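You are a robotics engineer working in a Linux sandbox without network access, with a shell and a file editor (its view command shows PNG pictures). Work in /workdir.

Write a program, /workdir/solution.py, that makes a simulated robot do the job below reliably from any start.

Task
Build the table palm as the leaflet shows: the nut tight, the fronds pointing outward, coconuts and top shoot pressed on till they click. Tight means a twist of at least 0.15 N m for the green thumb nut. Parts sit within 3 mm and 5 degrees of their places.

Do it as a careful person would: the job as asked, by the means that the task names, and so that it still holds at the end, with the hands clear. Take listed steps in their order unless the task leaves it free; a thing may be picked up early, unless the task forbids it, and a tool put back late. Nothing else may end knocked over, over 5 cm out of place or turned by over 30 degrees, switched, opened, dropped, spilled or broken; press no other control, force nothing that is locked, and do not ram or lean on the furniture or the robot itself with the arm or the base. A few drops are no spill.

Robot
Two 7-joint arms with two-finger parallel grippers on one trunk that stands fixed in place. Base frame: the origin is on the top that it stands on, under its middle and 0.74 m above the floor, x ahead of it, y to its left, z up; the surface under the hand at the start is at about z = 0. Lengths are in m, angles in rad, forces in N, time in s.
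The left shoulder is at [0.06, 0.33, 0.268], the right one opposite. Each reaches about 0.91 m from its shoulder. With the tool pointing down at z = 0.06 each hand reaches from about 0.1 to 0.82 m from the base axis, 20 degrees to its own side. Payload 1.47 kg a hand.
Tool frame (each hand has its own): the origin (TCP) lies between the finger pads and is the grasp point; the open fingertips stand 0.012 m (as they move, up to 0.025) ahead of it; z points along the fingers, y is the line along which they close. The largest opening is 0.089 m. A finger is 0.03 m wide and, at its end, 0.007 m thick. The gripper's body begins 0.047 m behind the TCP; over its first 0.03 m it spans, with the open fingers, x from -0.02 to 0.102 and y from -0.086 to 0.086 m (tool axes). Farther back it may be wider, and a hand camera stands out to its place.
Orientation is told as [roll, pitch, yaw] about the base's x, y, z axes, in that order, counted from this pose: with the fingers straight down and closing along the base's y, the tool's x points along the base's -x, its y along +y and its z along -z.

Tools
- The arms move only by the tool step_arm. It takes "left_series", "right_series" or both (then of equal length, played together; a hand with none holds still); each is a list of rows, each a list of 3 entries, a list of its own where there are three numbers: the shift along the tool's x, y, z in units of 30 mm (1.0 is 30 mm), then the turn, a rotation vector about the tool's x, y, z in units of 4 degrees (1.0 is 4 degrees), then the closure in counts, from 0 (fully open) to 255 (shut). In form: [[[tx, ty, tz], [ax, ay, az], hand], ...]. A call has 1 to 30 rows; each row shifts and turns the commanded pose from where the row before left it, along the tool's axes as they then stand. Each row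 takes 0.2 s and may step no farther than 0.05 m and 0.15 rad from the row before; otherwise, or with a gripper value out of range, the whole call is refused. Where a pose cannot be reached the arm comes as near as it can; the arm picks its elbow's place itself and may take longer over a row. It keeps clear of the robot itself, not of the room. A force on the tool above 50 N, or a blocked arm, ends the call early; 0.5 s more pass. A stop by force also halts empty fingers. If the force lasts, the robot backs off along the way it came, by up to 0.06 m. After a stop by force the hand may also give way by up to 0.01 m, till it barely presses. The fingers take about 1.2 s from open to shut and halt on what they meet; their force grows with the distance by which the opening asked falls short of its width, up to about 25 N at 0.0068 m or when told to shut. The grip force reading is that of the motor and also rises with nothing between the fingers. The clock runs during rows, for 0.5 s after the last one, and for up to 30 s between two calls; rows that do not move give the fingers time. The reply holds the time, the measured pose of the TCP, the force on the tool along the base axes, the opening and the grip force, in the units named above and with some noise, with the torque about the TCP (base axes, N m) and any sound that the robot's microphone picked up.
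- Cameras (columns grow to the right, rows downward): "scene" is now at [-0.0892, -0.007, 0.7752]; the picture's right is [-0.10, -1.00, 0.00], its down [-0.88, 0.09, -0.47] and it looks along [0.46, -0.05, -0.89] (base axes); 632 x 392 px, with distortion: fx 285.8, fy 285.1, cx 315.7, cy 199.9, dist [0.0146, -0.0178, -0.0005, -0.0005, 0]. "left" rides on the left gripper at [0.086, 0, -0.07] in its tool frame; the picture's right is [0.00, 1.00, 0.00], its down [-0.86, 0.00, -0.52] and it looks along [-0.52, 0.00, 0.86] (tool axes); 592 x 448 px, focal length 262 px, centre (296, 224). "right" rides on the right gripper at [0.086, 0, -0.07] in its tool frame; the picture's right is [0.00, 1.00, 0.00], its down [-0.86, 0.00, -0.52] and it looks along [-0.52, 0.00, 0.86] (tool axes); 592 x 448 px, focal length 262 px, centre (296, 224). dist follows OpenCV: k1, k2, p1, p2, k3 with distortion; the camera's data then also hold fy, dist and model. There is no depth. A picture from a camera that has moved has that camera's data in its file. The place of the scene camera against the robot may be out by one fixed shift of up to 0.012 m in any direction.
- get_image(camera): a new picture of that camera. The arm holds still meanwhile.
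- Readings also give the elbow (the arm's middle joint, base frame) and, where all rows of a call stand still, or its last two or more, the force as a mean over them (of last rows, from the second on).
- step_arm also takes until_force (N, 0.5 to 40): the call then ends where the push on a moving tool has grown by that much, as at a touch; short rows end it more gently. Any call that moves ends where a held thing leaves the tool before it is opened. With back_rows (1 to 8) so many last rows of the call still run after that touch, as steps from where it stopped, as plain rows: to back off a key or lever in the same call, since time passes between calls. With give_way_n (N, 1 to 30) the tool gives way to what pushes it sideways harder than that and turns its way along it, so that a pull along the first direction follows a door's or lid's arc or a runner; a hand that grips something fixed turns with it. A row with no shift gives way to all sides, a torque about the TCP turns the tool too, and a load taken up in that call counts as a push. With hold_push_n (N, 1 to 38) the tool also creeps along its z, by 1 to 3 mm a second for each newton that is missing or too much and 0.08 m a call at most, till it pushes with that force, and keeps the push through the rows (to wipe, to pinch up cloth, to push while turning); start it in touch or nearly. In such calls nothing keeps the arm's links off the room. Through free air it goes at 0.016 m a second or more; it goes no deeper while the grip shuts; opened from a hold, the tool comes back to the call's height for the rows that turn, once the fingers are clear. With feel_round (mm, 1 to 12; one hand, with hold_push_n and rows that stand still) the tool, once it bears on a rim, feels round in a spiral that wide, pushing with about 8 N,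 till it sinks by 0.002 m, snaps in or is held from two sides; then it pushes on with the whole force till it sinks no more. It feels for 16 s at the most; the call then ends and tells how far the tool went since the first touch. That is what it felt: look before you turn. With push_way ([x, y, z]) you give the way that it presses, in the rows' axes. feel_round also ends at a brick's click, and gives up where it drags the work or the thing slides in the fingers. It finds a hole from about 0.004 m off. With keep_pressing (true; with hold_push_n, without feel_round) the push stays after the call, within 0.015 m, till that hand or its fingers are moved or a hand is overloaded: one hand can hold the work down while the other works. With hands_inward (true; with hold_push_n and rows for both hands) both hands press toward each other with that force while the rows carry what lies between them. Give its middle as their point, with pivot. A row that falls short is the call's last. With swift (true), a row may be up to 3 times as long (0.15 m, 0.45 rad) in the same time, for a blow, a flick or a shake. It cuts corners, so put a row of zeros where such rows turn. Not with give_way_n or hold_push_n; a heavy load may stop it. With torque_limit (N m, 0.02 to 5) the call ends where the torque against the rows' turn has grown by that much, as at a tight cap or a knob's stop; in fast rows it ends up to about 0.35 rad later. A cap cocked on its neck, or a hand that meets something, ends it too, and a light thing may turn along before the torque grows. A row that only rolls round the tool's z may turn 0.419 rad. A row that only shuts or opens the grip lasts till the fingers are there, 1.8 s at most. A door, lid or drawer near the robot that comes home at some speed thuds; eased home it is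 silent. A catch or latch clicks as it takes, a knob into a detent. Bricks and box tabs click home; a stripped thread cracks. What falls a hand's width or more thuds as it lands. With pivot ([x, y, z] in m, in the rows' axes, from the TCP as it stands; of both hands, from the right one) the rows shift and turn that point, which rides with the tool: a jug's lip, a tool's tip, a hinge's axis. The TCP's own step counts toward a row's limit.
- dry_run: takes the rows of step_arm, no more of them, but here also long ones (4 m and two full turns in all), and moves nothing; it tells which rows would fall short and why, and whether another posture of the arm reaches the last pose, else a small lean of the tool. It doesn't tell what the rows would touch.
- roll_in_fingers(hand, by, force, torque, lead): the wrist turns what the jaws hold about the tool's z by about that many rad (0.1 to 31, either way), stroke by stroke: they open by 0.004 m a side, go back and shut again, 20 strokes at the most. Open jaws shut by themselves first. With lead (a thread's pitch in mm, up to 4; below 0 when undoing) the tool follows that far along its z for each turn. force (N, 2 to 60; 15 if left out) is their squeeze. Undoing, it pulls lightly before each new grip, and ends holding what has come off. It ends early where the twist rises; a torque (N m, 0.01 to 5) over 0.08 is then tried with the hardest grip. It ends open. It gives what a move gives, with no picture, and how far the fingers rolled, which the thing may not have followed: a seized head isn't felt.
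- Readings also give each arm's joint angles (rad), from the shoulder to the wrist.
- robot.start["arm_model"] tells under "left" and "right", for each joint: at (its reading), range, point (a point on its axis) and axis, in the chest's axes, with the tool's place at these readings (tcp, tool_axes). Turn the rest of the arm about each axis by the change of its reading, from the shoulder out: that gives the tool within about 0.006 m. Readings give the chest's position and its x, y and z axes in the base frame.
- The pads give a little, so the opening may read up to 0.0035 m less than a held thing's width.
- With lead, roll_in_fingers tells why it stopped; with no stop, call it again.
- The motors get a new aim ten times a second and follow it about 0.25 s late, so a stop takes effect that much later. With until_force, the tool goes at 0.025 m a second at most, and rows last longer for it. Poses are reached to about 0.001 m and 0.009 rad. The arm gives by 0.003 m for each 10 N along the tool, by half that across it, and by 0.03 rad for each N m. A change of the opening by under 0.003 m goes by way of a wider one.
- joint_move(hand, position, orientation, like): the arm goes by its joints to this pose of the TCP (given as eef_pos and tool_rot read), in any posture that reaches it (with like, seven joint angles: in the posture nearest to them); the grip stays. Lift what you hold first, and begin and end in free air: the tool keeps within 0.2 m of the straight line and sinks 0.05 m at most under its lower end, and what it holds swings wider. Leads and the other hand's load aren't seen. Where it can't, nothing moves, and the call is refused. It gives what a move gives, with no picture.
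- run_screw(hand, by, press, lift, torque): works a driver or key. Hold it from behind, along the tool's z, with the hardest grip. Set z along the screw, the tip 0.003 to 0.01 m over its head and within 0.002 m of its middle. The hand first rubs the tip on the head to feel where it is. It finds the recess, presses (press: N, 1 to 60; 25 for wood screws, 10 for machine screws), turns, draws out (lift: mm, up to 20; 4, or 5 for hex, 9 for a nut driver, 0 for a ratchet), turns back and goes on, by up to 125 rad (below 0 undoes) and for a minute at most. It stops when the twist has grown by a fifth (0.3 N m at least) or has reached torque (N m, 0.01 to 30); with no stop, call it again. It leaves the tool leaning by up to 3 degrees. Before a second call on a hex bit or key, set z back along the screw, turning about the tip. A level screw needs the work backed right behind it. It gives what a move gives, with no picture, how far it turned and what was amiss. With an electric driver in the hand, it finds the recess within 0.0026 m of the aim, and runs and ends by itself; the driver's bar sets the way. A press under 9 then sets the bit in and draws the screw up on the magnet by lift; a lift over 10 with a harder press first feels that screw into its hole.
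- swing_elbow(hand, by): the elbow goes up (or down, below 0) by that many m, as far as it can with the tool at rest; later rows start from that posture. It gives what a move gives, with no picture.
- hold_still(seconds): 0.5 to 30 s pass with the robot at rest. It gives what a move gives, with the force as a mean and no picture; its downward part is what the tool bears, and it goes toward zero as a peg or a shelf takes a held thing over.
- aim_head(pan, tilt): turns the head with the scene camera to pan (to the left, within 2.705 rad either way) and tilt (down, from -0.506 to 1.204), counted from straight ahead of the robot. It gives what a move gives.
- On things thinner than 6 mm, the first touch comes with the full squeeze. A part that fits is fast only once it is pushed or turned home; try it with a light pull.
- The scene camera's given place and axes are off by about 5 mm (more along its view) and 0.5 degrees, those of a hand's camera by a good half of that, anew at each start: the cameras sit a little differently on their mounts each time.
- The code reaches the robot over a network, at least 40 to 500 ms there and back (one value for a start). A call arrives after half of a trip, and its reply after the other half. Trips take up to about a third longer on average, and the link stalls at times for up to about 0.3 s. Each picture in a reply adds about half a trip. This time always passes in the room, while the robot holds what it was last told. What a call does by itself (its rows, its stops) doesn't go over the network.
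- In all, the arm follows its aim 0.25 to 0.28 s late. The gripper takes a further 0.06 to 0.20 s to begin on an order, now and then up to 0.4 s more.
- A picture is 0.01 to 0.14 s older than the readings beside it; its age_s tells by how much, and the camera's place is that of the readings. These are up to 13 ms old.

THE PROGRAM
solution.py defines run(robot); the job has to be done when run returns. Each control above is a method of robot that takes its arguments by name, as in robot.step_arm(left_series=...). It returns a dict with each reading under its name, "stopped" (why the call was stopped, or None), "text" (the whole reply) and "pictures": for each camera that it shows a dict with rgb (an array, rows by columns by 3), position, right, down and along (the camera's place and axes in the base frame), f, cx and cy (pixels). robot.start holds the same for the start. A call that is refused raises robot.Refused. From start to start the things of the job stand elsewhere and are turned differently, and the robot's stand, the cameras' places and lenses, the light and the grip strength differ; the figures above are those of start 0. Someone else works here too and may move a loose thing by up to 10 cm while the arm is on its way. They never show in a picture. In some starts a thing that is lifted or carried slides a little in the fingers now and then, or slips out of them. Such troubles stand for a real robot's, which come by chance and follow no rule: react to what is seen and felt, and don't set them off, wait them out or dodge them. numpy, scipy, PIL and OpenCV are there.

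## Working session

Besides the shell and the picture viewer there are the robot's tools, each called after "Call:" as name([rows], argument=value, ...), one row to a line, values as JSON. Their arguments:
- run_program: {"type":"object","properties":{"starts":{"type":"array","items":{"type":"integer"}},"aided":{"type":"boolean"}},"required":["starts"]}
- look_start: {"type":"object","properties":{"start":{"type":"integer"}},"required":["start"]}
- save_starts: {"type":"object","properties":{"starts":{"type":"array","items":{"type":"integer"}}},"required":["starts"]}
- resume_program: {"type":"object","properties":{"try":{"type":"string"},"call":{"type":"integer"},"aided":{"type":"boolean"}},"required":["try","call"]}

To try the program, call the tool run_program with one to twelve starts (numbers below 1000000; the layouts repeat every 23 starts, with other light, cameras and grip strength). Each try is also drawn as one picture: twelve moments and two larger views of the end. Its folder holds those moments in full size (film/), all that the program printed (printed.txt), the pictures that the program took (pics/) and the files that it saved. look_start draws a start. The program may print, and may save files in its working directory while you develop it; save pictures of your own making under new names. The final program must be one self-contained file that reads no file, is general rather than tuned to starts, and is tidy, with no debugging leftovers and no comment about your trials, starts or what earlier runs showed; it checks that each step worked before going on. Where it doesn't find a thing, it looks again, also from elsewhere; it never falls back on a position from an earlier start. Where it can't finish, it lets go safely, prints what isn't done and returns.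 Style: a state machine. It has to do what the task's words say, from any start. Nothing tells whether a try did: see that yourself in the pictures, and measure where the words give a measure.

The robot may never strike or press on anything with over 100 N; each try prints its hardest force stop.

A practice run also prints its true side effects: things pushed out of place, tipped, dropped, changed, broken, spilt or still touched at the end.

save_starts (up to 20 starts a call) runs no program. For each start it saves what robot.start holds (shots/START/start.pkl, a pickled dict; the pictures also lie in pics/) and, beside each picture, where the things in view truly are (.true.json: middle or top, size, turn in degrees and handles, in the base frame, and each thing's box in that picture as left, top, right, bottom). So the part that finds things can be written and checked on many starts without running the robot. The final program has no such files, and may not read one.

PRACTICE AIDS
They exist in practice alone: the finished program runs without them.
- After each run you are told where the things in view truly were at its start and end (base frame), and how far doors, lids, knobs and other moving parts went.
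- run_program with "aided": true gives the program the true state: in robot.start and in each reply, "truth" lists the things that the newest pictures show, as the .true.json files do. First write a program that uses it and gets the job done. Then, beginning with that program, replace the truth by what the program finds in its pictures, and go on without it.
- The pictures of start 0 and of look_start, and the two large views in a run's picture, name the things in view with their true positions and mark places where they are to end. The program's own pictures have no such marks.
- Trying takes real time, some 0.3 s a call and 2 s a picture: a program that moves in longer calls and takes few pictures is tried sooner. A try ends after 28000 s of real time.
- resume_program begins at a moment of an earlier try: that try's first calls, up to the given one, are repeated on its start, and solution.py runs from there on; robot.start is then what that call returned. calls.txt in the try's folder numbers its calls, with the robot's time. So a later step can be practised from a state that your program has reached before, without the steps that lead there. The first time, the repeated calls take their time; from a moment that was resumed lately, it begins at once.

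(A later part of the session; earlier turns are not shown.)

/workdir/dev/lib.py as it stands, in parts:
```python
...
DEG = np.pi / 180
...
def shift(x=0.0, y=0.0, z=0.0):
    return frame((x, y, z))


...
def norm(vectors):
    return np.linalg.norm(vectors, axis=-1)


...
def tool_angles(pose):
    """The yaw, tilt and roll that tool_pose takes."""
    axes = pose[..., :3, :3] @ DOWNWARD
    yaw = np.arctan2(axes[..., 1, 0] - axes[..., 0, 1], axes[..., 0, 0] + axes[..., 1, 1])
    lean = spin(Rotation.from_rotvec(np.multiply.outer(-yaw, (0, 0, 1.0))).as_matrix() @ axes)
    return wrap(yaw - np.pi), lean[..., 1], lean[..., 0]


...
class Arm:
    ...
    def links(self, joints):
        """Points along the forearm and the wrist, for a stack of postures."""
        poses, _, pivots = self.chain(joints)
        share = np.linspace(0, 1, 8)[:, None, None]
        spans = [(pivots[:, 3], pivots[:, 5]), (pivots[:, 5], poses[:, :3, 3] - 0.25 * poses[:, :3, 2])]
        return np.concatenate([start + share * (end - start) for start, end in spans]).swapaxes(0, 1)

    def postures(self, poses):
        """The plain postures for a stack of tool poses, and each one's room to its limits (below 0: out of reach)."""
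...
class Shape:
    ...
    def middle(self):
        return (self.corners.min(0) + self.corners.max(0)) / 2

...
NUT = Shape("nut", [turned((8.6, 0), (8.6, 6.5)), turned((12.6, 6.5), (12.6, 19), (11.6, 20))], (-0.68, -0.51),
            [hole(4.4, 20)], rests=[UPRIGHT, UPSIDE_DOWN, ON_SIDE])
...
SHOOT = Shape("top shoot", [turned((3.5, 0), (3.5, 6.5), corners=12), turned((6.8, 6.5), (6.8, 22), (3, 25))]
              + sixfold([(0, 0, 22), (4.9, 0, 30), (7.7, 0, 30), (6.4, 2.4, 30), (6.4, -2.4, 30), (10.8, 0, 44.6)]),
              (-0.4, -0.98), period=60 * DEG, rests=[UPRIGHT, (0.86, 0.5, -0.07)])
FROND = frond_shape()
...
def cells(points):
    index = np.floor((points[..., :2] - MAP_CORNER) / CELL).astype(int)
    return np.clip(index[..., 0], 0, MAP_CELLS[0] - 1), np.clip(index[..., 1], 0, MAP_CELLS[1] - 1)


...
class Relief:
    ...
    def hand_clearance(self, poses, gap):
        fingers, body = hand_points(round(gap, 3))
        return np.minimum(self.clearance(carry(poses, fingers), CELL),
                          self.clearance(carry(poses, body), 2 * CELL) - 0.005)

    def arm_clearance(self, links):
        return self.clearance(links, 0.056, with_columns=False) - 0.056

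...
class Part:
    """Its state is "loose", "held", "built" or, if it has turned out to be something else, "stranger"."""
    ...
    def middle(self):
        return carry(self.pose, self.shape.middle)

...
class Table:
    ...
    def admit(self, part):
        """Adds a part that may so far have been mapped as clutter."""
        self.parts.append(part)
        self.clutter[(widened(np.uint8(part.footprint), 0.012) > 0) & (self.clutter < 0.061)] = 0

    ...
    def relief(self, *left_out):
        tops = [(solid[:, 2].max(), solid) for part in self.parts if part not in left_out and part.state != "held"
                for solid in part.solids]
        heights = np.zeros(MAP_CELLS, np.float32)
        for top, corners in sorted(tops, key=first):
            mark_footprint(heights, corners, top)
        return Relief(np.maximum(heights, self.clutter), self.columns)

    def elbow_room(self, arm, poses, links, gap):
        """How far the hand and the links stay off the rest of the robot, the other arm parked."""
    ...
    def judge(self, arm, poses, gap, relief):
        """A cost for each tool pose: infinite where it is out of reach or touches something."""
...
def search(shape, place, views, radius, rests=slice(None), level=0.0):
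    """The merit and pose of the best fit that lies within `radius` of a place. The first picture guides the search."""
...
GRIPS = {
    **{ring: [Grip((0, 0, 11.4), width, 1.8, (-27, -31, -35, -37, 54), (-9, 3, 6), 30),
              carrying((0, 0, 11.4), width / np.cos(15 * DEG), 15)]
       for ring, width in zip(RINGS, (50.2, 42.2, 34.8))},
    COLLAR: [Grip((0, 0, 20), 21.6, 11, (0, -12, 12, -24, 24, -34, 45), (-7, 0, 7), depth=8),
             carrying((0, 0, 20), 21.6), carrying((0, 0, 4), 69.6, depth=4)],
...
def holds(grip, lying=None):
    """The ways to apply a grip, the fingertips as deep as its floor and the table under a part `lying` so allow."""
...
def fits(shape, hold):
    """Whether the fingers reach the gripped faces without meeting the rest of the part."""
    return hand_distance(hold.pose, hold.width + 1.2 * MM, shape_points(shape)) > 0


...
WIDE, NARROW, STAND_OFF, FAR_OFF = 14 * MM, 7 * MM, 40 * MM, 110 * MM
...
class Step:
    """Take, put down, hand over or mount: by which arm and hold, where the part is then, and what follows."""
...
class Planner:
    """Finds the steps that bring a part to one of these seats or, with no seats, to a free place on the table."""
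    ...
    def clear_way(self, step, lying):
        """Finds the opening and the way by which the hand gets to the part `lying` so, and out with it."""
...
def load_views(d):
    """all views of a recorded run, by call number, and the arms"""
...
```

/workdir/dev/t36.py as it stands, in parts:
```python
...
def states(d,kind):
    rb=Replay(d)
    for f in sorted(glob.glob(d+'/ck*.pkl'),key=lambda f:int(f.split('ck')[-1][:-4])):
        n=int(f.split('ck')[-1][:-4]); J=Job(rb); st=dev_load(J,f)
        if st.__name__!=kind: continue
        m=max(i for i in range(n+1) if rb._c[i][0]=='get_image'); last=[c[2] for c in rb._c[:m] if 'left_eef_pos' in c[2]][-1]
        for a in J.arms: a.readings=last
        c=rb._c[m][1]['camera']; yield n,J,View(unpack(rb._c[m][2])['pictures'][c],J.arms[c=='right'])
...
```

View /workdir/v/a.png

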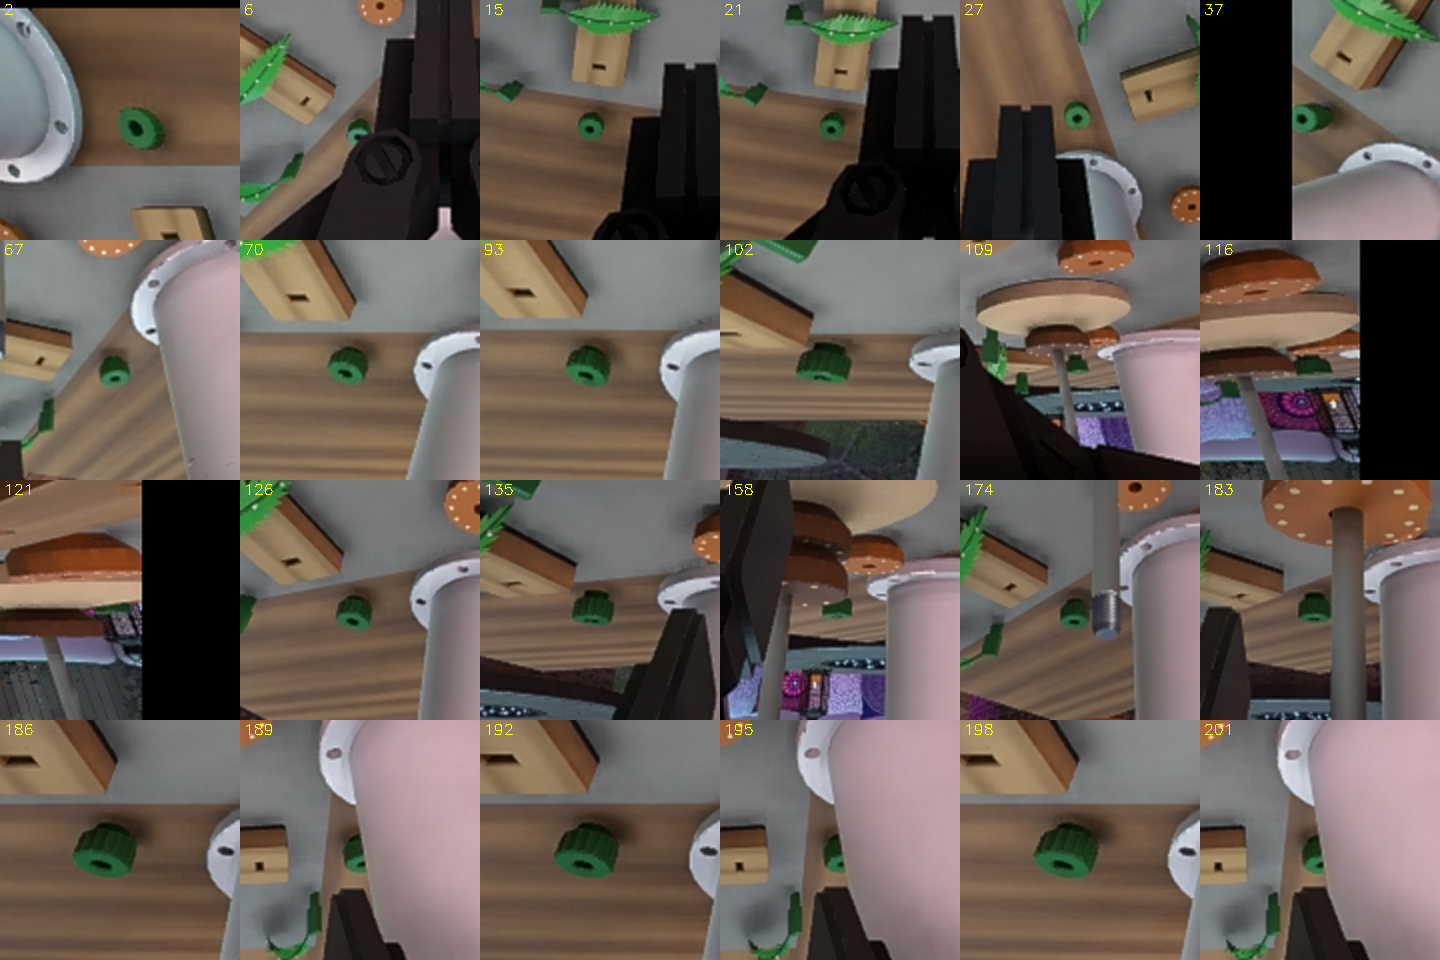

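```bash
cd /workdir/dev; export OMP_NUM_THREADS=1 OPENBLAS_NUM_THREADS=1; cat u14.py; cat v3.py; cat > w2.py <<'E'
from lib import *
import lib
d='../runs/027_start182'
arms,V=load_views(d)
vs=[V[k] for k in (186,126,70,27)]
sc,p=search(NUT,np.array([0.085,0.43]),vs,0.03)
print(sc,p.round(4), arms['left'].shoulder)
E
timeout 300 python3 w2.py; cat src/b_arm.py
```

```text
from t36 import *
from t26 import nm
d='/workdir/runs/'+sys.argv[1]
for n,J,v in states(d,'choose'):
    if n>=int(sys.argv[2]): break
T=J.table; xy=np.array([float(x) for x in sys.argv[3:5]])/1000
print(n,'base',T.those('built')[0].pose[:3,3].round(3), [a.shoulder.round(3) for a in J.arms])
p=min(T.parts,key=lambda p:norm(p.middle[:2]-xy)); print(p.shape.name,p.pose.round(3)); p.failures=[]
for q in T.parts:
    if q is not p and norm(q.middle[:2]-xy)<.25: print('near',q.state,q.shape.name,(q.middle*1000).round())
pl=Planner(T,p)
for grip in GRIPS[p.shape]:
  for roll in grip.rolls:
    centre = shift(*np.multiply(grip.centre, MM)); pose = p.pose @ centre @ turn(x=roll * DEG) @ inverse(centre)
    H=holds(grip,pose); A=[h for h in H if fits(p.shape,h)]
    for arm in T.arms if A else ():
        tools=pose@np.array([h.pose for h in A]); c=T.judge(arm,tools,A[0].width+NARROW,pl.ground)
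        hc=pl.ground.hand_clearance(tools,A[0].width+NARROW); room=arm.postures(tools)[1]
        if (room>.03).any(): print('abcdef'[GRIPS[p.shape].index(grip)],roll,arm.side,len(H),len(A),'clear',(hc>.0005).sum(),'reach',(room>.03).sum(),'ok',np.isfinite(c).sum(), 'way',sum(pl.clear_way(Step('take',0,arm,copy.copy(h),pose),p.pose) for h,x in zip(A,c) if np.isfinite(x)), 'lowest %.1f'%(1000*carry(pose,p.shape.corners)[:,2].min()))
    if not A: print('abcdef'[GRIPS[p.shape].index(grip)],roll,len(H),0)
i,j=cells(p.middle); r=55
h=np.maximum(T.relief().heights,T.columns); im=cv2.applyColorMap(np.uint8(np.clip(h/.1,0,1)**.6*255),cv2.COLORMAP_JET); im[p.footprint]=255
cv2.imwrite('/workdir/v/b.png',cv2.resize(im[i-r:i+r,j-r:j+r][::-1,::-1],None,fx=5,fy=5,interpolation=0))
from t36 import *
d='/workdir/runs/'+sys.argv[1]
for n,J,v in states(d,'choose'):
    if n>=int(sys.argv[2]): break
T=J.table; xy=np.array([float(x) for x in sys.argv[3:5]])/1000
p=min(T.parts,key=lambda p:norm(p.middle[:2]-xy)); p.failures=[]
pl=Planner(T,p); lying=p.pose; own=carry(lying,shape_points(p.shape)); near=pl.surroundings(lying)
for grip in GRIPS[p.shape]:
    A=[h for h in holds(grip,lying) if fits(p.shape,h)]
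    for arm in T.arms:
        tools=lying@np.array([h.pose for h in A]); c=T.judge(arm,tools,A[0].width+NARROW,pl.ground)
        for h,x,tool in zip(A,c,tools):
            if not np.isfinite(x): continue
            gap=h.width+NARROW; o=[]
            for way in (STAND_OFF*way_up(tool),-0.05*tool[:3,2],-0.11*tool[:3,2]):
                passed=np.array([shift(*s*way)@tool for s in np.linspace(0,1,5)])
                o.append('g%4.0f own%4.0f end%4.0f hd%4.1f/%5.1f j%4.1f'%(1e3*pl.ground.hand_clearance(passed,gap).min(),1e3*pl.all.clearance(own+way,0),1e3*pl.all.hand_clearance(passed[-1:],gap)[0],1e3*hand_distance(tool,gap,own,way),1e3*hand_distance(tool,gap,near,way),T.judge(arm,passed[-1:],gap,pl.all)[0]))
            print(arm.side[0],'ab'[GRIPS[p.shape].index(grip)],h.family[2:4],'yaw %4.0f'%(tool_angles(tool)[0]/DEG),'c%.1f'%x,' | '.join(o))
0.4853702841510125 [[ 1.      0.0001  0.001   0.0847]
 [-0.0001  1.      0.0009  0.4343]
 [-0.001  -0.0009  1.      0.0002]
 [ 0.      0.      0.      1.    ]] [0.06  0.33  0.268]

# ---------------------------------------------------------------- arms

OPEN, SHUT = 0.0885, 0.0
ROWS_PER_CALL = 30
HIGH = 0.4
PLAIN_RANGE = np.array([[-4, 4], [-1.2, 4], [-4, 4], [0.45, 4], [-2.35, 2.35], [0.1, 4], [-2.95, 2.95]])


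def fingertip(gap):
    """How far the fingertips stand ahead of the TCP at this opening."""
    return np.interp(gap, [0, .008, .019, .037, .054, .072, .0885],
                     [.0238, .0243, .0244, .0236, .0214, .0175, .0113])


class Arm:
    """One arm: its kinematics, the pose it was last told, and its moves."""

    def __init__(self, robot, side):
        self.robot, self.side, self.readings = robot, side, robot.start
        model = robot.start["arm_model"][side]
        chest = frame(robot.start["chest position"], np.transpose(robot.start["chest axes"]))
        self.rest = np.array(model["at"])
        self.limits = np.clip(model["range"], PLAIN_RANGE[:, :1], PLAIN_RANGE[:, 1:])
        self.axes = unit(np.array(model["axis"]) @ chest[:3, :3].T)
        self.pivots = carry(chest, model["point"])
        self.rest_pose = chest @ frame(model["tcp"], Rotation.from_matrix(np.transpose(model["tool_axes"])).as_matrix())
        self.shoulder = self.pivots[0]
        self.outward = np.sign(self.shoulder[1])
        self.bias = np.zeros(3)
        self.mount = np.eye(4)
        self.closure, self.heard = 0, []
        self.aim, self.aim_weight = self.pose, 1

    @property
    def pose(self):
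        axes = Rotation.from_euler("xyz", self.readings[self.side + "_tool_rot"]).as_matrix()
        return frame(self.bias + self.readings[self.side + "_eef_pos"], axes @ DOWNWARD)

    @property
    def joints(self):
        return np.array(self.readings[self.side + "_joint angles"])

    @property
    def gap(self):
        return self.readings[self.side + "_finger_gap"]

    @property
    def force(self):
        return np.array(self.readings[self.side + "_ft_force"])

    @property
    def twist(self):
        return self.polar(self.pose, self.joints[6])[3]

    @property
    def drift(self):
        """How far the joints have wandered from the plain posture, in which the elbow is on top."""
        return np.abs(self.joints - self.postures(self.pose[None])[0][0])[[2, 4, 5]].max()

    @property
    def parking(self):
        return self.from_polar(0.46, self.outward * 70 * DEG, HIGH)

    @property
    def parked(self):
        return norm(self.aim[:3, 3] - self.parking[:3, 3]) < 0.03

    def chain(self, joints):
        """Tool poses, joint axes and joint pivots for a stack of postures."""
        link = np.tile(np.eye(4), (len(joints), 1, 1))
        axes, pivots = [], []
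        for axis, pivot, angles in zip(self.axes, self.pivots, (joints - self.rest).T):
            axes.append(link[:, :3, :3] @ axis)
            pivots.append(carry(link, pivot))
            hinge = np.tile(np.eye(4), (len(joints), 1, 1))
            hinge[:, :3, :3] = Rotation.from_rotvec(np.outer(angles, axis)).as_matrix()
            hinge[:, :3, 3] = pivot - hinge[:, :3, :3] @ pivot
            link = link @ hinge
        return link @ self.rest_pose, np.stack(axes, 1), np.stack(pivots, 1)

    def links(self, joints):
        """Points along the forearm and the wrist, for a stack of postures."""
        poses, _, pivots = self.chain(joints)
        share = np.linspace(0, 1, 8)[:, None, None]
        spans = [(pivots[:, 3], pivots[:, 5]), (pivots[:, 5], poses[:, :3, 3] - 0.25 * poses[:, :3, 2])]
        return np.concatenate([start + share * (end - start) for start, end in spans]).swapaxes(0, 1)

    def postures(self, poses):
        """The plain postures for a stack of tool poses, and each one's room to its limits (below 0: out of reach)."""
        wrists = poses[:, :3, 3] - 0.15 * poses[:, :3, 2] - self.shoulder
        bearing = heading(wrists)
        twist = wrap(tool_angles(poses)[0] - bearing)
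        lean = np.arcsin(np.clip(np.sum(poses[:, :2, 2] * unit(wrists[:, :2]), axis=1), -1, 1))
        zero = np.zeros(len(poses))
        lift = np.interp(norm(wrists[:, :2]), [0.2, 0.45, 0.72], [-0.5, 0.2, 0.9])
        bend = np.interp(norm(wrists[:, :2]), [0.2, 0.45, 0.72], [2.9, 2.2, 1.0])
        joints = np.c_[-self.outward * bearing, lift, zero, bend, zero, np.pi - lift - bend - lean,
                       self.outward * twist]
        free = [0, 1, 3, 4, 5, 6]
        for _ in range(14):
            reached, axes, pivots = self.chain(joints)
            error = np.c_[poses[:, :3, 3] - reached[:, :3, 3],
                          0.3 * spin(poses[:, :3, :3] @ np.swapaxes(reached[:, :3, :3], 1, 2))]
            levers = np.concatenate([np.cross(axes, reached[:, None, :3, 3] - pivots), 0.3 * axes], 2)[:, free]
            normal = levers @ np.swapaxes(levers, 1, 2) + 1e-4 * np.eye(6)
            step = np.linalg.solve(normal, levers @ error[..., None])[..., 0]
            joints[:, free] += step / np.maximum(1, np.abs(step).max(1) / 0.5)[:, None]
        room = np.minimum(joints - self.limits[:, 0], self.limits[:, 1] - joints)
        return joints, np.where(norm(error) < 1 * MM, room.min(1), -1.0)

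    def polar(self, pose, wound=None):
        """Radius, bearing and height about the shoulder, the hand's twist against that bearing, tilt and roll."""
        offset = pose[:3, 3] - self.shoulder
        yaw, tilt, roll = tool_angles(pose)
        twist = yaw - heading(offset)
        near = 0.0 if wound is None else self.outward * wound
        return np.array([norm(offset[:2]), heading(offset), pose[2, 3], near + wrap(twist - near), tilt, roll])

    def from_polar(self, radius, bearing, height, twist=0.0, tilt=0.0, roll=0.0):
        x, y = self.shoulder[:2] + radius * np.array([np.cos(bearing), np.sin(bearing)])
        return tool_pose((x, y, height), bearing + twist, tilt, roll)

    def sweep(self, stations):
        """Poses that lead round the shoulder from one polar station through the others."""
        poses = []
        for start, end in zip(stations, stations[1:]):
            change = end - start
            length = norm(np.array([change[0], change[1] * max(start[0], end[0]), change[2]]))
            turning = max(abs(change[1] + change[3]), abs(change[3]), abs(change[1])) + norm(change[4:])
            count = int(max(1, np.ceil(length / 0.034), np.ceil(turning / 0.135)))
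            poses += [self.from_polar(*(start + change * k / count)) for k in range(1, count + 1)]
        return poses

    def arc(self, goal):
        """Poses that lead to goal without winding the wrist past its ends."""
        return self.sweep([self.polar(self.aim, self.joints[6]), self.polar(goal)])

    def rows(self, poses, start=None):
        rows, before = [], self.aim if start is None else start
        for pose in poses:
            step = inverse(before) @ pose
            rows.append([(step[:3, 3] / 0.03).tolist(), (spin(step) / (4 * DEG)).tolist(), self.closure])
            before = pose
        return rows

    def reaches(self, poses):
        """Whether the robot itself says that it can follow these poses."""
        stride = int(np.ceil(len(poses) / ROWS_PER_CALL))
        reply = self.robot.dry_run(**{self.side + "_series": self.rows(poses[::-1][::stride][::-1])})
        return not reply.get(self.side + " hand would fall short")

    def note(self, reply, aim=None):
        """Takes a reply in; without `aim` the commanded pose is unknown and is taken from the readings."""
        self.readings = reply
        self.heard += re.findall(r"\w+", " ".join(re.findall(r"heard:(.*)", reply["text"])))
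        if aim is None:
            self.aim, self.aim_weight = self.pose, 1
        else:
            self.aim = aim
        return reply

    def play(self, poses, settle=1, **options):
        """Follows the poses, a row each; gives the last reply."""
        poses = list(poses) + [poses[-1]] * settle
        for begin in range(0, len(poses), ROWS_PER_CALL):
            part = poses[begin:begin + ROWS_PER_CALL]
            reply = self.robot.step_arm(**{self.side + "_series": self.rows(part)}, **options)
            if spoilt(reply) or "hold_push_n" in options or "give_way_n" in options:
                return self.note(reply)
            self.note(reply, part[-1])
        if settle > 1 and norm(self.force) < 2.5:
            self.aim_weight = min(self.aim_weight + 1, 8)
            self.aim = nudged(self.aim, difference(self.pose, self.aim) / self.aim_weight)
        return reply

    def swing_to(self, goal):
        """Goes to goal by the joints, into the plain posture; where the robot finds no such way, round the shoulder."""
        orientation = Rotation.from_matrix(goal[:3, :3] @ DOWNWARD).as_euler("xyz")
        try:
            return self.note(self.robot.joint_move(hand=self.side, position=(goal[:3, 3] - self.bias).tolist(),
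                                                   orientation=orientation.tolist(),
                                                   like=self.postures(goal[None])[0][0].tolist()))
        except self.robot.Refused:
            return self.play(self.arc(goal))

    def glide(self, goal, step=0.03, **options):
        return self.play(straight(self.aim, goal, step), **options)

    def close_in(self, goal, force=5):
        """Goes straight to goal, the last bit from where the tool is measured to be. False if it meets something."""
        way = self.aim[:3, 3] - goal[:3, 3]
        for pose in (shift(*unit(way) * min(norm(way), 4 * MM)) @ goal, goal):
            reply = self.glide(pose, 5 * MM, settle=2, until_force=force)
            if spoilt(reply):
                return False
            self.aim = self.pose
        return True

    def move_by(self, way, step=0.01, **options):
        return self.glide(shift(*way) @ self.aim, step, **options)

    def roll(self, angle, rate, **options):
        """Turns the tool about its own z by `rate` a row."""
        count = max(1, int(np.ceil(abs(angle) / rate)))
        return self.play([self.aim @ turn(z=angle * k / count) for k in range(1, count + 1)], **options)

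    def set_gap(self, gap):
        self.closure = 255 if gap <= SHUT else int(np.clip(round((0.0905 - gap) / 0.000358), 0, 255))
        return self.play([self.aim], settle=0)

    def load(self):
        """The weight that hangs on the tool."""
        force = self.play([self.aim] * 15, settle=0).get(self.side + "_mean force", np.zeros(3))
        log("load", force)  #D
        return -force[2]

    def look(self):
        view = View(self.robot.get_image(camera=self.side)["pictures"][self.side], self)
        correction = 0.6 * np.clip(view.tool[:3, 3] - self.pose[:3, 3], -1.5 * MM, 1.5 * MM)
        self.bias, self.aim = self.bias + correction, shift(*correction) @ self.aim
        return view


def spoilt(reply):
    """Whether a move was stopped or fell short."""
    return bool(reply["stopped"]) or "out of reach" in reply["text"]


def play_together(paths, settle=1):
    """Moves both arms at once, each along its own poses."""
    length = max(len(poses) for poses in paths.values()) + settle
    paths = {arm: list(poses) + [poses[-1]] * (length - len(poses)) for arm, poses in paths.items()}
    for begin in range(0, length, ROWS_PER_CALL):
        parts = {arm: poses[begin:begin + ROWS_PER_CALL] for arm, poses in paths.items()}
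        reply = next(iter(paths)).robot.step_arm(**{arm.side + "_series": arm.rows(parts[arm]) for arm in paths})
        for arm in paths:
            arm.note(reply, None if spoilt(reply) else parts[arm][-1])
        if spoilt(reply):
            return False
    return True
```

```bash
cd /workdir/dev; export OMP_NUM_THREADS=1 OPENBLAS_NUM_THREADS=1; cat t36.py | head -30; cat > w3.py <<'E'
from t36 import *
from t26 import nm
d='/workdir/runs/027_start182'
for n,J,v in states(d,'choose'):
    if n>=170: break
T=J.table
p=Part(NUT,shift(0.0847,0.4343,0),confirmed=True,score=.6); T.admit(p)
# rings gone
T.parts=[q for q in T.parts if q.state=='built' or q.shape in (FROND,NUT,SHOOT)]
for q in T.parts:
    if q is not p and norm(q.middle[:2]-p.middle[:2])<.3: print('near',q.state,q.shape.name,(q.middle*1000).round())
pl=Planner(T,p)
for grip in GRIPS[p.shape]:
    pose=p.pose
    H=holds(grip,pose); A=[h for h in H if fits(p.shape,h)]
    for arm in T.arms if A else ():
        tools=pose@np.array([h.pose for h in A]); c=T.judge(arm,tools,A[0].width+NARROW,pl.ground)
        hc=pl.ground.hand_clearance(tools,A[0].width+NARROW); jj,room=arm.postures(tools)
        er=T.elbow_room(arm,tools,arm.links(jj),A[0].width+NARROW); ac=pl.ground.arm_clearance(arm.links(jj))
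        print('abcdef'[GRIPS[p.shape].index(grip)],arm.side,len(H),len(A),'clear',(hc>.0005).sum(),'reach',(room>.03).sum(),'ok',np.isfinite(c).sum())
        for i in np.nonzero(room>0.0)[0]:
            print('   ',(np.array(tool_angles(tools[i]))/DEG).round(),'hc %.0f room %.2f er %.0f ac %.0f c %.1f'%(hc[i]*1e3,room[i],er[i]*1e3,ac[i]*1e3,c[i]), pl.clear_way(Step('take',0,arm,copy.copy(A[i]),pose),p.pose) if np.isfinite(c[i]) else '')
i,j=cells(p.middle); r=55
h=np.maximum(T.relief().heights,T.columns); im=cv2.applyColorMap(np.uint8(np.clip(h/.1,0,1)**.6*255),cv2.COLORMAP_JET); im[p.footprint]=255
cv2.imwrite('/workdir/v/b.png',cv2.resize(im[i-r:i+r,j-r:j+r][::-1,::-1],None,fx=5,fy=5,interpolation=0))
E
timeout 300 python3 w3.py
```

```text
from lib import *
import lib,glob
lib.log=lambda *a:None; lib.dev_show=lambda *a:None
def states(d,kind):
    rb=Replay(d)
    for f in sorted(glob.glob(d+'/ck*.pkl'),key=lambda f:int(f.split('ck')[-1][:-4])):
        n=int(f.split('ck')[-1][:-4]); J=Job(rb); st=dev_load(J,f)
        if st.__name__!=kind: continue
        m=max(i for i in range(n+1) if rb._c[i][0]=='get_image'); last=[c[2] for c in rb._c[:m] if 'left_eef_pos' in c[2]][-1]
        for a in J.arms: a.readings=last
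        c=rb._c[m][1]['camera']; yield n,J,View(unpack(rb._c[m][2])['pictures'][c],J.arms[c=='right'])
if __name__=='__main__':
  for d in sorted(glob.glob('/workdir/runs/%s*'%sys.argv[1])):
    o=[]
    for n,J,v in states(d,'enter'):
        top=max([p for p in J.table.those('built') if p.shape not in PLUGGED and p.shape is not NUT],key=lambda p:p.pose[2,3])
        w=v.without(J.part.solids); pose=refine(top.shape,top.pose,[w],ON_TABLE)
        far=max(merit(top.shape,refine(top.shape,shift(*c)@top.pose,[w],ON_TABLE),[w]) for c in circle(.02,0,6))
        o.append('%s>%s %.2f/%.2f/%.2f %.1f'%(J.part.shape.name[:3],top.shape.name[:3],merit(top.shape,top.pose,[w]),merit(top.shape,pose,[w]),far,norm(pose[:2,3]-top.pose[:2,3])*1000))
    print(d[-2:],' | '.join(o))
near built medium ring [270. 220.  64.]
near loose frond [137. 560.  18.]
near built large ring [270. 220.  32.]
near loose frond [307. 352.  15.]
near built large ring [270. 220.  48.]
near loose frond [216. 440.  15.]
near built base [270. 220.  93.]
near loose frond [309. 482.  30.]
near loose frond [358. 482.  30.]
a left 24 24 clear 0 reach 0 ok 0
a right 24 24 clear 0 reach 0 ok 0
b left 60 60 clear 14 reach 4 ok 2
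    [ 30. -30.   0.] hc 3 room 0.08 er -4 ac 172 c inf 
    [ 60. -30.  -0.] hc 3 room 0.13 er 3 ac 191 c 3.3 False
    [ 90. -30.   0.] hc 3 room 0.13 er 4 ac 191 c 3.2 True
    [120. -30.   0.] hc 3 room 0.08 er -4 ac 191 c inf 
    [-150.   30.    0.] hc 3 room 0.02 er -22 ac 172 c inf 
    [-60.  30.  -0.] hc -174 room 0.00 er -23 ac 191 c inf 
b right 60 60 clear 14 reach 14 ok 0
    [30. 30. -0.] hc -288 room 0.41 er -63 ac 151 c inf 
    [60. 15.  0.] hc -247 room 0.43 er -120 ac 199 c inf 
    [60. 30.  0.] hc -272 room 0.38 er -83 ac 154 c inf 
    [90. 15.  0.] hc -247 room 0.52 er -102 ac 195 c inf 
    [90. 30.  0.] hc -272 room 0.16 er -87 ac 150 c inf 
    [120.  15.   0.] hc -268 room 0.39 er -92 ac 200 c inf 
    [120.  30.  -0.] hc -288 room 0.43 er -79 ac 170 c inf 
    [150.  30.  -0.] hc -288 room 0.30 er -61 ac 185 c inf 
    [-150.  -30.   -0.] hc -288 room 0.41 er -63 ac 151 c inf 
    [-120.  -30.    0.] hc -299 room 0.38 er -83 ac 154 c inf 
    [-120.  -15.    0.] hc -268 room 0.42 er -120 ac 199 c inf 
    [-60. -30.   0.] hc -288 room 0.43 er -79 ac 170 c inf 
    [-60. -15.  -0.] hc -268 room 0.39 er -92 ac 200 c inf 
    [-30. -30.  -0.] hc -288 room 0.30 er -61 ac 185 c inf 
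```

View /workdir/v/b.png

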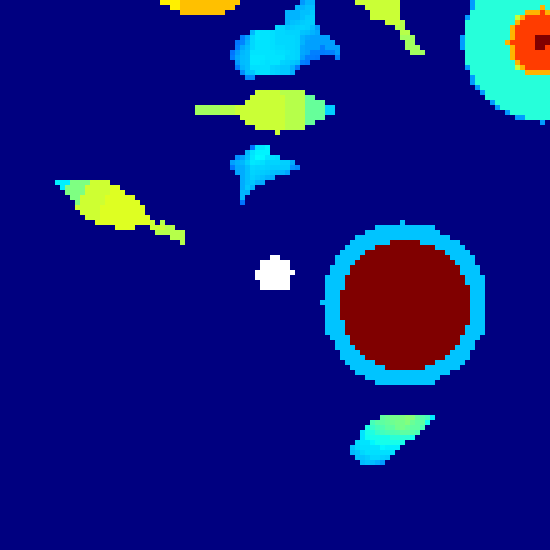

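```bash
cd /workdir/dev; export OMP_NUM_THREADS=1 OPENBLAS_NUM_THREADS=1; cat src/c_view.py src/d_hand.py; cat src/k_hold.py src/l_palm.py
```

```text
# ---------------------------------------------------------------- pictures

LENS = shift(0.086, 0, -0.07) @ turn(y=-31.14 * DEG) @ turn(z=90 * DEG)


def camera_frame(picture):
    axes = np.array([picture["right"], picture["down"], picture["along"]], float).T
    return frame(picture["position"], Rotation.from_matrix(axes).as_matrix())


def hue(colours):
    """Red and blue against green, on a log scale: a colour without its brightness."""
    logs = np.log(np.maximum(colours, 0) + 4)
    return logs[..., [0, 2]] - logs[..., 1:2]


def sample(image, pixels):
    pixels = np.asarray(pixels, np.float32)
    flat = pixels.reshape(-1, 2)
    padded = np.pad(flat, ((0, 256 - len(flat) % 256), (0, 0))).reshape(-1, 256, 2)
    values = cv2.remap(image, padded, None, cv2.INTER_LINEAR).reshape((-1,) + image.shape[2:])
    return values[:len(flat)].reshape(pixels.shape[:-1] + image.shape[2:])


class View:
    """A picture from a hand's camera."""

    def __init__(self, picture, arm):
        self.arm, self.gap = arm, arm.gap
        self.rgb = np.ascontiguousarray(picture["rgb"])
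        self.size = np.array(self.rgb.shape[1::-1])
        self.focal = picture["f"]
        self.centre = np.array([picture["cx"], picture["cy"]]) - 0.5
        self.told = camera_frame(picture)
        self.tool = self.told @ inverse(LENS)
        self.liked = None, None

    @cached_property
    def halved(self):
        half = object.__new__(View)
        half.arm, half.gap, half.told, half.tool, half.liked = self.arm, self.gap, self.told, self.tool, (None, None)
        half.size, half.focal, half.centre = self.size // 2, self.focal / 2, (self.centre - 0.5) / 2
        half.rgb = cv2.resize(self.rgb, tuple(half.size), interpolation=cv2.INTER_AREA)
        half.free = cv2.erode(self.free, np.ones((2, 2)))[1::2, 1::2]
        return half

    def without(self, solids):
        """The same picture, with these solids left out like the hand."""
        other, covered = copy.copy(self), np.zeros_like(self.free)
        for solid in solids:
            if self.local(solid)[:, 2].min() > 0.01:
                self.paint(covered, solid, 1)
        other.__dict__.pop("halved", None)
        other.free = self.free * (1 - cv2.dilate(covered, np.ones((7, 7))))
        return other

    def coarse(self, place):
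        """The picture at a size that gives about a millimetre a pixel at this place."""
        return self.halved if norm(self.eye - place) < 0.21 else self

    @cached_property
    def colour(self):
        return cv2.GaussianBlur(self.rgb.astype(np.float32), (0, 0), 0.6)

    @cached_property
    def free(self):
        """The pixels that the hand does not hide."""
        free = np.zeros(self.rgb.shape[:2], np.uint8)
        free[3:-3, 3:-3] = 1
        for solid in hand_solids(self.gap)[:5]:
            self.paint(free, carry(self.tool, solid), 0)
        return cv2.erode(free, np.ones((3, 3)))

    @cached_property
    def edges(self):
        """How clear an edge (0 to 255) lies at each pixel, across each of eight directions."""
        across, down = (cv2.Sobel(self.colour, -1, *order, scale=1 / 8) for order in ((1, 0), (0, 1)))
        xx, xy, yy = (cv2.transform(a * b, np.ones((1, 3))) for a, b in ((across, across), (across, down), (down, down)))
        total = np.sqrt(xx + yy)
        directions = np.arange(8) * np.pi / 8
        along = [np.cos(a) ** 2 * xx + np.sin(2 * a) * xy + np.sin(a) ** 2 * yy for a in directions]
        slopes = [np.maximum(total * (np.maximum(square, 0) / (xx + yy + 1e-6)) ** 2 - 1, 0) for square in along]
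        return np.array([255 * slope / (slope + 4) for slope in slopes], np.uint8)

    @cached_property
    def sparkle(self):
        """How much whiter each pixel is than those round it."""
        pale = self.rgb.min(2).astype(np.float32)
        return cv2.GaussianBlur(pale, (0, 0), 1.2) - cv2.GaussianBlur(pale, (0, 0), 2.4)

    @cached_property
    def white_spots(self):
        """Pixel positions of small bright dots."""
        pale, peak = self.rgb.min(2).astype(np.float32), self.sparkle
        rows, columns = np.nonzero((peak == cv2.dilate(peak, np.ones((3, 3)))) & (peak > 3) & (self.free > 0))
        spots = []
        for index, (dy, dx) in ((columns, (0, 1)), (rows, (1, 0))):
            before, here, after = (peak[rows + k * dy, columns + k * dx] for k in (-1, 0, 1))
            spots.append(index + (after - before) / (2 * (2 * here - before - after) + 1e-6))
        spots = np.column_stack(spots)
        if not len(spots):
            return spots
        round_about = sample(pale, spots[:, None] + circle(4.0, 0, 12)[:, :2])
        centre = sample(pale, spots)
        return spots[np.sort(round_about)[:, -2] < centre - 0.5 * (centre - np.median(round_about, 1))]

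    def likeness(self, shape):
        if self.liked[0] is not shape:
            self.liked = shape, np.uint8(255 * np.sqrt(shape.likeness(hue(self.colour))))
        return self.liked[1]

    def shows(self, pixels):
        return sample(self.free, pixels) > 0

    @property
    def pose(self):
        return self.told @ self.arm.mount

    @property
    def eye(self):
        return self.pose[:3, 3]

    def local(self, points):
        pose = self.pose
        return (np.asarray(points) - pose[:3, 3]) @ pose[:3, :3]

    def project(self, points):
        local = self.local(points)
        return local[..., :2] / np.maximum(local[..., 2:], 1e-3) * self.focal + self.centre

    def rays(self, pixels):
        flat = (np.asarray(pixels, float) - self.centre) / self.focal
        return np.concatenate([flat, np.ones(flat.shape[:-1] + (1,))], -1) @ self.pose[:3, :3].T

    def on_level(self, pixels, z):
        rays = self.rays(pixels)
        return self.eye + rays * ((z - self.eye[2]) / np.minimum(rays[..., 2], -1e-3))[..., None]

    def paint(self, image, points, value):
        """Fills the outline of a convex solid."""
        outline = cv2.convexHull(np.clip(self.project(points) * 16, -1e6, 1e6).astype(np.int32))
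        cv2.fillConvexPoly(image, outline, value, shift=4)

    def level_map(self, z):
        """The matrix that takes (x, y, 1) on the level z to pixels."""
        lens = np.array([[self.focal, 0, self.centre[0]], [0, self.focal, self.centre[1]], [0, 0, 1]])
        seen = inverse(self.pose)[:3]
        return lens @ np.c_[seen[:, :2], seen[:, 2] * z + seen[:, 3]]


def surface_points(views):
    """Points on the things in three pictures taken side by side, by sweeping a level through the room."""
    main, others = views[0], views[1:]
    size, above = tuple(main.size), main.eye[2]
    baseline = max(norm(view.eye - main.eye) for view in others)
    levels = [-0.04]
    while levels[-1] < above - 0.11:
        depth = above - levels[-1]
        levels.append(levels[-1] + depth ** 2 / main.focal / baseline * (0.8 + 4 * max(levels[-1], 0) / above))
    levels = np.r_[np.linspace(-0.9, -0.6, 4), levels]
    detail = [view.colour - cv2.GaussianBlur(view.colour, (0, 0), 2.5) for view in views]
    detail = [image * cv2.erode(view.free, np.ones((9, 9)))[..., None] for image, view in zip(detail, views)]
    costs = np.empty((len(levels), size[1], size[0]), np.float32)
    add_up = np.ones((1, 3), np.float32)
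    strength = cv2.blur(cv2.transform(np.abs(detail[0]), add_up), (7, 7))
    for cost, z in zip(costs, levels):
        misfits = []
        for view, image in zip(others, detail[1:]):
            warp = view.level_map(z) @ np.linalg.inv(main.level_map(z))
            moved = cv2.warpPerspective(image, warp, size, flags=cv2.INTER_LINEAR | cv2.WARP_INVERSE_MAP)
            misfits.append(cv2.blur(cv2.transform(cv2.absdiff(moved, detail[0]), add_up), (7, 7)))
        cost[:] = (misfits[0] + misfits[1] + np.maximum(*misfits)) / 3
    best = np.clip(costs.argmin(0), 1, len(levels) - 2)
    before, least, after = (np.take_along_axis(costs, (best + k)[None], 0)[0] for k in (-1, 0, 1))
    fine = best + np.clip((before - after) / (2 * np.maximum(before, after) - 2 * least + 1e-6), -0.5, 0.5)
    for k in range(-2, 3):
        np.put_along_axis(costs, np.clip(best + k, 0, len(levels) - 1)[None], np.inf, 0)
    sure = (least < 0.72 * costs.min(0)) & (least < 0.7 * strength) & (best > 4) & (main.free > 0)
    sure &= np.abs(cv2.medianBlur(fine.astype(np.float32), 5) - fine) < 1
    patches, _ = ndimage.label(sure & (ndimage.maximum_filter(best * sure, 3) - best <= 2))
    sure = (np.bincount(patches.ravel())[patches] > 40 + 7000 * np.maximum(levels[best], 0) ** 2) & (patches > 0)
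    rows, columns = np.nonzero(sure)
    return main.on_level(np.c_[columns, rows], np.interp(fine[sure], np.arange(len(levels)), levels))


# ---------------------------------------------------------------- the hand's own shape

@lru_cache(maxsize=500)
def hand_solids(gap):
    """Corners of convex pieces that make up the hand, in the tool's frame."""
    tip, half = fingertip(gap), gap / 2
    solids = []
    for side in (1, -1):
        finger = np.vstack([grid((-.016, .016), (half + .0016, half + .007), (tip - .0013, tip - .038)),
                            grid((-.0145, .0145), (half,), (tip, tip - .036)),
                            grid((-.008, .008), (half + .012,), (tip - .015, tip - .04))])
        link = np.vstack([grid((-.012, .012), (half + .004, half + .017), (tip - .038,)),
                          grid((-.015, .015), (max(half - .006, 0), half + .038), (tip - .064,)),
                          grid((-.019, .019), (0, .055 + .7 * half), (-.068,)),
                          grid((-.022, .022), (0, .052), (-.1,))])
        solids += [finger * (1, side, 1), link * (1, side, 1)]
    body = np.vstack([grid((-.021, .029), (-.049, .049), (-.045,)), grid((-.028, .033), (-.05, .05), (-.09,)),
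                      grid((-.036, .036), (-.053, .053), (-.17,))])
    back = grid((-.054, -.03), (-.017, .017), (-.08, -.117))
    camera, bracket = (np.array([(x, y, z) for x, z in profile for y in (-width, width)]) for width, profile in (
        (.022, ((.112, -.086), (.097, -.062), (.068, -.077), (.085, -.101))),
        (.012, ((.085, -.099), (.076, -.083), (.033, -.106), (.033, -.123)))))
    wrist = lathe((.045, -.17), (.045, -.3), corners=8)
    return solids + [body, back, camera, bracket, wrist]


def finger_shape(gap):
    """The two pads and the plates that bear them, as the hand's camera sees them."""
    tip, half = fingertip(gap), gap / 2
    rounding = circle(2.5 * MM, 0, 12)[:, :2]
    pad = [(x + dx, y, tip + z + dz) for x, y, z in grid((-.012, .012), (half, half + .002), (-.0025, -.032))
           for dx, dz in rounding]
    plate = grid((-.0159, .0159), (half + .0016, half + .0069), (tip - .0013, tip - .036))
    return Shape("fingers", [np.array(solid) * (1, side, 1) for solid in (pad, plate) for side in (1, -1)])


def calibrate(arm, views):
    """Finds how the camera really sits on the hand, from pictures of the open fingers."""
    fingers, tip = finger_shape(np.mean([view.gap for view in views])), fingertip(OPEN)
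    placed, best = np.eye(4), -1.0
    for depth in np.arange(-20, 21, 2.5) * MM:
        trial = shift(*(LENS[:3, 2] * depth))
        evidence = []
        for view in views:
            points, normals, _ = fingers.outline(view, view.tool @ trial)
            pixels = view.project(carry(view.tool @ trial, points))
            dark = np.uint8(255 * np.clip((110 - view.colour.max(2)) / 40, 0, 1))
            ends = points[:, 2] > tip - np.where(points[:, 0] > 0, 0.012, 0.03)
            evidence.append(edge_evidence(view, dark, pixels[ends], normals[ends], 36))
        evidence = np.mean(evidence, 0)
        if evidence.max() > best:
            best, offset = evidence.max(), np.unravel_index(evidence.argmax(), evidence.shape)[::-1]
            distance = views[0].local(carry(views[0].tool @ trial, (0, 0, tip - 0.008)))[2]
            placed = shift(*(LENS[:3, :2] @ (np.array(offset) - 36) * distance / views[0].focal)) @ trial
    start, change = placed @ shift(z=tip), np.zeros(6)
    for reach in (4, 3, 2, 1.5):
        found = []
        for view in views:
            match = matches(fingers, view.tool @ nudged(start, change) @ shift(z=-tip), view, reach,
                            np.ones_like(view.rgb[..., 0]))
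            match[3] *= match[0][:, 2] > tip - np.where(match[0][:, 0] > 0, 0.012, 0.03)
            found.append(match)

        def residuals(values):
            trial = nudged(start, values) @ shift(z=-tip)
            return np.concatenate([misfit(view, view.tool @ trial, match) for view, match in zip(views, found)])

        change = solve(residuals, change, np.array([.005] * 3 + [.002, .002, .002]), reach / 5)
    arm.mount = inverse(LENS) @ inverse(nudged(start, change) @ shift(z=-tip)) @ LENS
    return best



# ---------------------------------------------------------------- a part in the fingers, a part in its seat

IN_FINGERS = (0.003, 0.0007, 0.003, 0.02, 0.1, 0.02)
MISREAD_AT_MOST = np.array([0, 0, 4.5 * MM, 5 * DEG, 5 * DEG, 5 * DEG])
SLIDES = [np.array([x * MM, 0, z * MM, 0, tilt * DEG, 0]) for x, z, tilt in grid((-4, 0, 4), (-6, 0, 6), (-12, 0, 12))]
IN_SEAT = (0.002, 0.002, 0.003, 0.03, 0.03, 0.1)
WIDE_REACH = (8, 5, 3, 2, 1.5)
PRESENT = 0.15


def watch_hold(shape, hold, view):
    """Brings a hold up to date from a picture of the part in the fingers.

    One picture tells little of distance and tilt, so these are read against the first picture of the hold."""
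    known = view.tool @ inverse(hold.pose) @ shift(*hold.centre)
    sight, across = unit(known[:3, 3] - view.eye), view.tool[:3, 1]
    axes = np.c_[np.cross(across, sight), across, sight]
    to_base = np.kron(np.eye(2), axes)

    def moved(change):
        return nudged(known, to_base @ change) @ shift(*-hold.centre)

    def fitted(change):
        pose = refine(shape, moved(change), [view], IN_FINGERS, pivot=hold.centre, axes=axes)
        return merit(shape, pose, [view]), difference(pose @ shift(*hold.centre), known) @ to_base

    misread = np.zeros(6) if hold.misread is None else hold.misread
    unmoved = merit(shape, moved(misread), [view])
    score, change = fitted(misread)
    in_view = max(unmoved, hold.merit) > 0
    if in_view and score < max(0.6 * hold.merit, 0.2):
        best = max((fitted(misread + slide) for slide in SLIDES), key=first)
        score, change = best if best[0] > max(score + 0.2, 0.75 * hold.merit) else (score, change)
    hold.astray = hold.merit > PRESENT and score < 0.35 * hold.merit
    dev_show("hand %.2f/%.2f" % (score, unmoved), [view], Part(shape, moved(change)))  #D
    change = (change - misread) * (in_view and score > PRESENT and not hold.astray)
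    log("in hand %.2f/%.2f/%.2f" % (score, unmoved, hold.merit), (change * np.repeat([1000, 1 / DEG], 3)).round(1))  #D
    if hold.misread is None:
        hold.misread, hold.merit = change * (np.abs(change) < MISREAD_AT_MOST), score
        change = change - hold.misread
    elif score < unmoved + 0.08 or (abs(change[0]) < 0.8 * MM and abs(change[4]) < 2 * DEG):
        change = np.clip(change, -0.8 * MM, 0.8 * MM) * (1, 1, 0, 0, 0, 0)
    hold.pose = inverse(moved(change)) @ view.tool


def sighting(part, views):
    """The pose in which the pictures show a part that should be in its seat, or None if they don't show it."""
    pose = refine(part.shape, part.pose, views, IN_SEAT, WIDE_REACH)
    score = merit(part.shape, pose, views)
    log("sighting %s %.2f" % (part.shape.name, score), (difference(pose @ shift(*part.shape.middle), part.pose @ shift(*part.shape.middle)) * np.repeat([1000, 1 / DEG], 3)).round(1))  #D
    dev_show("seat %.2f" % score, views, Part(part.shape, pose))  #D
    return pose if score > PRESENT else None


def in_place(part, pose):
    """Whether a sighted pose agrees with the part's seat. A part on the rod may have moved with the whole palm."""
    if pose is None:
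        return False
    root = np.array([0, 0, 0.015])
    offset = (carry(pose, root) - carry(part.pose, root)) * ((0.4, 0.4, 1) if part.shape in STACKED else 1)
    askew = spin(inverse(part.pose) @ pose) * (1, 1, part.shape is FROND)
    return norm(offset) < 4 * MM and norm(askew) < 8 * DEG


# ---------------------------------------------------------------- the palm

BASE_TOP = 23.8 * MM
STACKED = {**dict.fromkeys(RINGS, 16 * MM), COLLAR: 30 * MM, CROWN: 26 * MM, NUT: 20 * MM}
PLUGGED = {COCONUT: 6.5 * MM, FROND: 12.2 * MM, SHOOT: 6.5 * MM}
CLICKING = (COCONUT, SHOOT)
LEAD, TIGHT = 1.25 * MM, 0.15
DROOP = shift(z=6 * MM) @ turn(y=3.5 * DEG) @ shift(z=-6 * MM)


def shape_due(table):
    return next((shape for shape, count in KIT.items() if len(table.those("built", shape)) < count), None)


def keystone(table):
    """The highest disc of the palm, which shows where the palm stands."""
    discs = [part for part in table.those("built") if part.shape in (BASE, *RINGS, COLLAR, CROWN)]
    return max(discs or table.those("loose", BASE), key=lambda part: part.pose[2, 3])


def hole_evidence(shape, pose, views):
    """How well the pictures bear out the holes round a disc's hub."""
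    total, count = 0.0, 10
    for view in views:
        points, normals, outer = shape.outline(view, pose, 2.0)
        pixels = view.project(carry(pose, points))
        rims = ~outer & view.shows(pixels) & (norm(points[:, :2]) > 0.015)
        total += rims.sum() * edge_evidence(view, None, pixels[rims], normals[rims], 1).max()
        count += rims.sum()
    return total / count


def disc_sighting(shape, pose, views):
    """The pose in which the pictures show a disc of the palm. It may have turned on the rod by any angle."""
    pose = refine(shape, pose, views, ON_TABLE, WIDE_REACH)
    if shape in (COLLAR, CROWN):
        turns = [pose @ turn(z=angle) for angle in np.arange(-shape.period / 2, shape.period / 2, 3 * DEG)]
        score, best = max(((hole_evidence(shape, other, views), other) for other in turns), key=first)
        if score > max(hole_evidence(shape, pose, views) + 0.12, 0.3):
            pose = refine(shape, best, views, ON_TABLE, (3, 2, 1.5))
    return pose


def move_palm(table, pose, play=0.0):
    """Moves the palm so that its highest disc has this pose; a shift within `play` is that disc's alone."""
    top = keystone(table)
    way, spun = (pose - top.pose)[:2, 3], heading(pose[:, 0]) - heading(top.pose[:, 0])
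    motion = shift(*top.pose[:2, 3] + way * (norm(way) > play)) @ turn(z=spun) @ shift(*-top.pose[:2, 3])
    for part in table.those("built"):
        part.pose = motion @ part.pose
    top.pose = pose
    return motion


def free_seats(table, shape):
    """The poses in which a part of this shape can be built in next."""
    spins = [turn(z=angle * DEG) for angle in range(0, 360, 15)]
    if shape is COCONUT:
        mouths = [table.those("built", COLLAR)[0].pose @ shift(*socket) @ spun for socket in SOCKETS for spun in spins]
    elif shape is FROND:
        mouths = [table.those("built", CROWN)[0].pose @ shift(*slot) @ turn(z=heading(slot)) for slot in SLOTS]
    else:
        height = BASE_TOP + sum(STACKED.get(part.shape, 0) for part in table.those("built"))
        mouths = [shift(*table.those("built", BASE)[0].pose[:2, 3], height) @ spun for spun in spins]
    seats = [mouth @ shift(z=-PLUGGED.get(shape, 0)) for mouth in mouths]
    return [seat for seat in seats if all(norm(seat[:3, 3] - part.pose[:3, 3]) > 0.01 for part in table.those("built", shape))]


def entry_height(shape, seat):
    """How far over its seat a part first meets the palm."""
    return PLUGGED.get(shape, ROD_TOP - seat[2, 3])


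def covered_by(table, shape, seat):
    """The loose parts that would be hard or impossible to take with a part of this shape in this seat."""
    cover = Part(shape, seat, "built")
    before = {part: Planner(table, part).ease() for part in table.those("loose")
              if norm(part.middle[:2] - cover.middle[:2]) < 0.2}
    table.parts.append(cover)
    covered = {part for part, ease in before.items() if Planner(table, part).ease() < ease}
    table.parts.remove(cover)
    return covered


def pressing_pose(table, part):
    """An arm and the pose in which its shut fingertips rest on top of a part."""
    top = carry(part.pose, (0, 0, part.shape.corners[:, 2].max()))
    poses = np.array([tool_pose(top, yaw * DEG, tilt * DEG) @ shift(z=-fingertip(SHUT))
                      for yaw in range(0, 360, 15) for tilt in (0, -10, 10)])
    built = table.those("built")
    points, relief = points_of([other for other in built if other is not part]), table.relief(*built)
    awkward = [0.8 * (5 - hand_distance(shift(z=-4 * MM) @ pose, SHUT, points) / MM) + 60 * (1 + pose[2, 2]) for pose in poses]
    options = [(cost, arm, pose) for arm in table.arms
               for cost, pose in zip(table.judge(arm, poses, SHUT, relief) + awkward, poses) if np.isfinite(cost)]
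    if not options:
        raise Setback("no way to press it")
    return min(options, key=first)[1:]


def twist_range(table, arm):
    """How far either way the hand can twist about the upright line that it stands on."""
    place = arm.polar(arm.aim, arm.joints[6])
    twists = np.linspace(-2.9, 2.9, 59)
    poses = np.array([arm.from_polar(*place[:3], twist) for twist in twists])
    stretches, _ = ndimage.label(np.isfinite(table.judge(arm, poses, 0.035, table.relief(*table.those("built")))))
    nearest = np.argmin(np.abs(twists - place[3]) + 10 * (stretches == 0))
    return twists[stretches == stretches[nearest]][[0, -1]]
```

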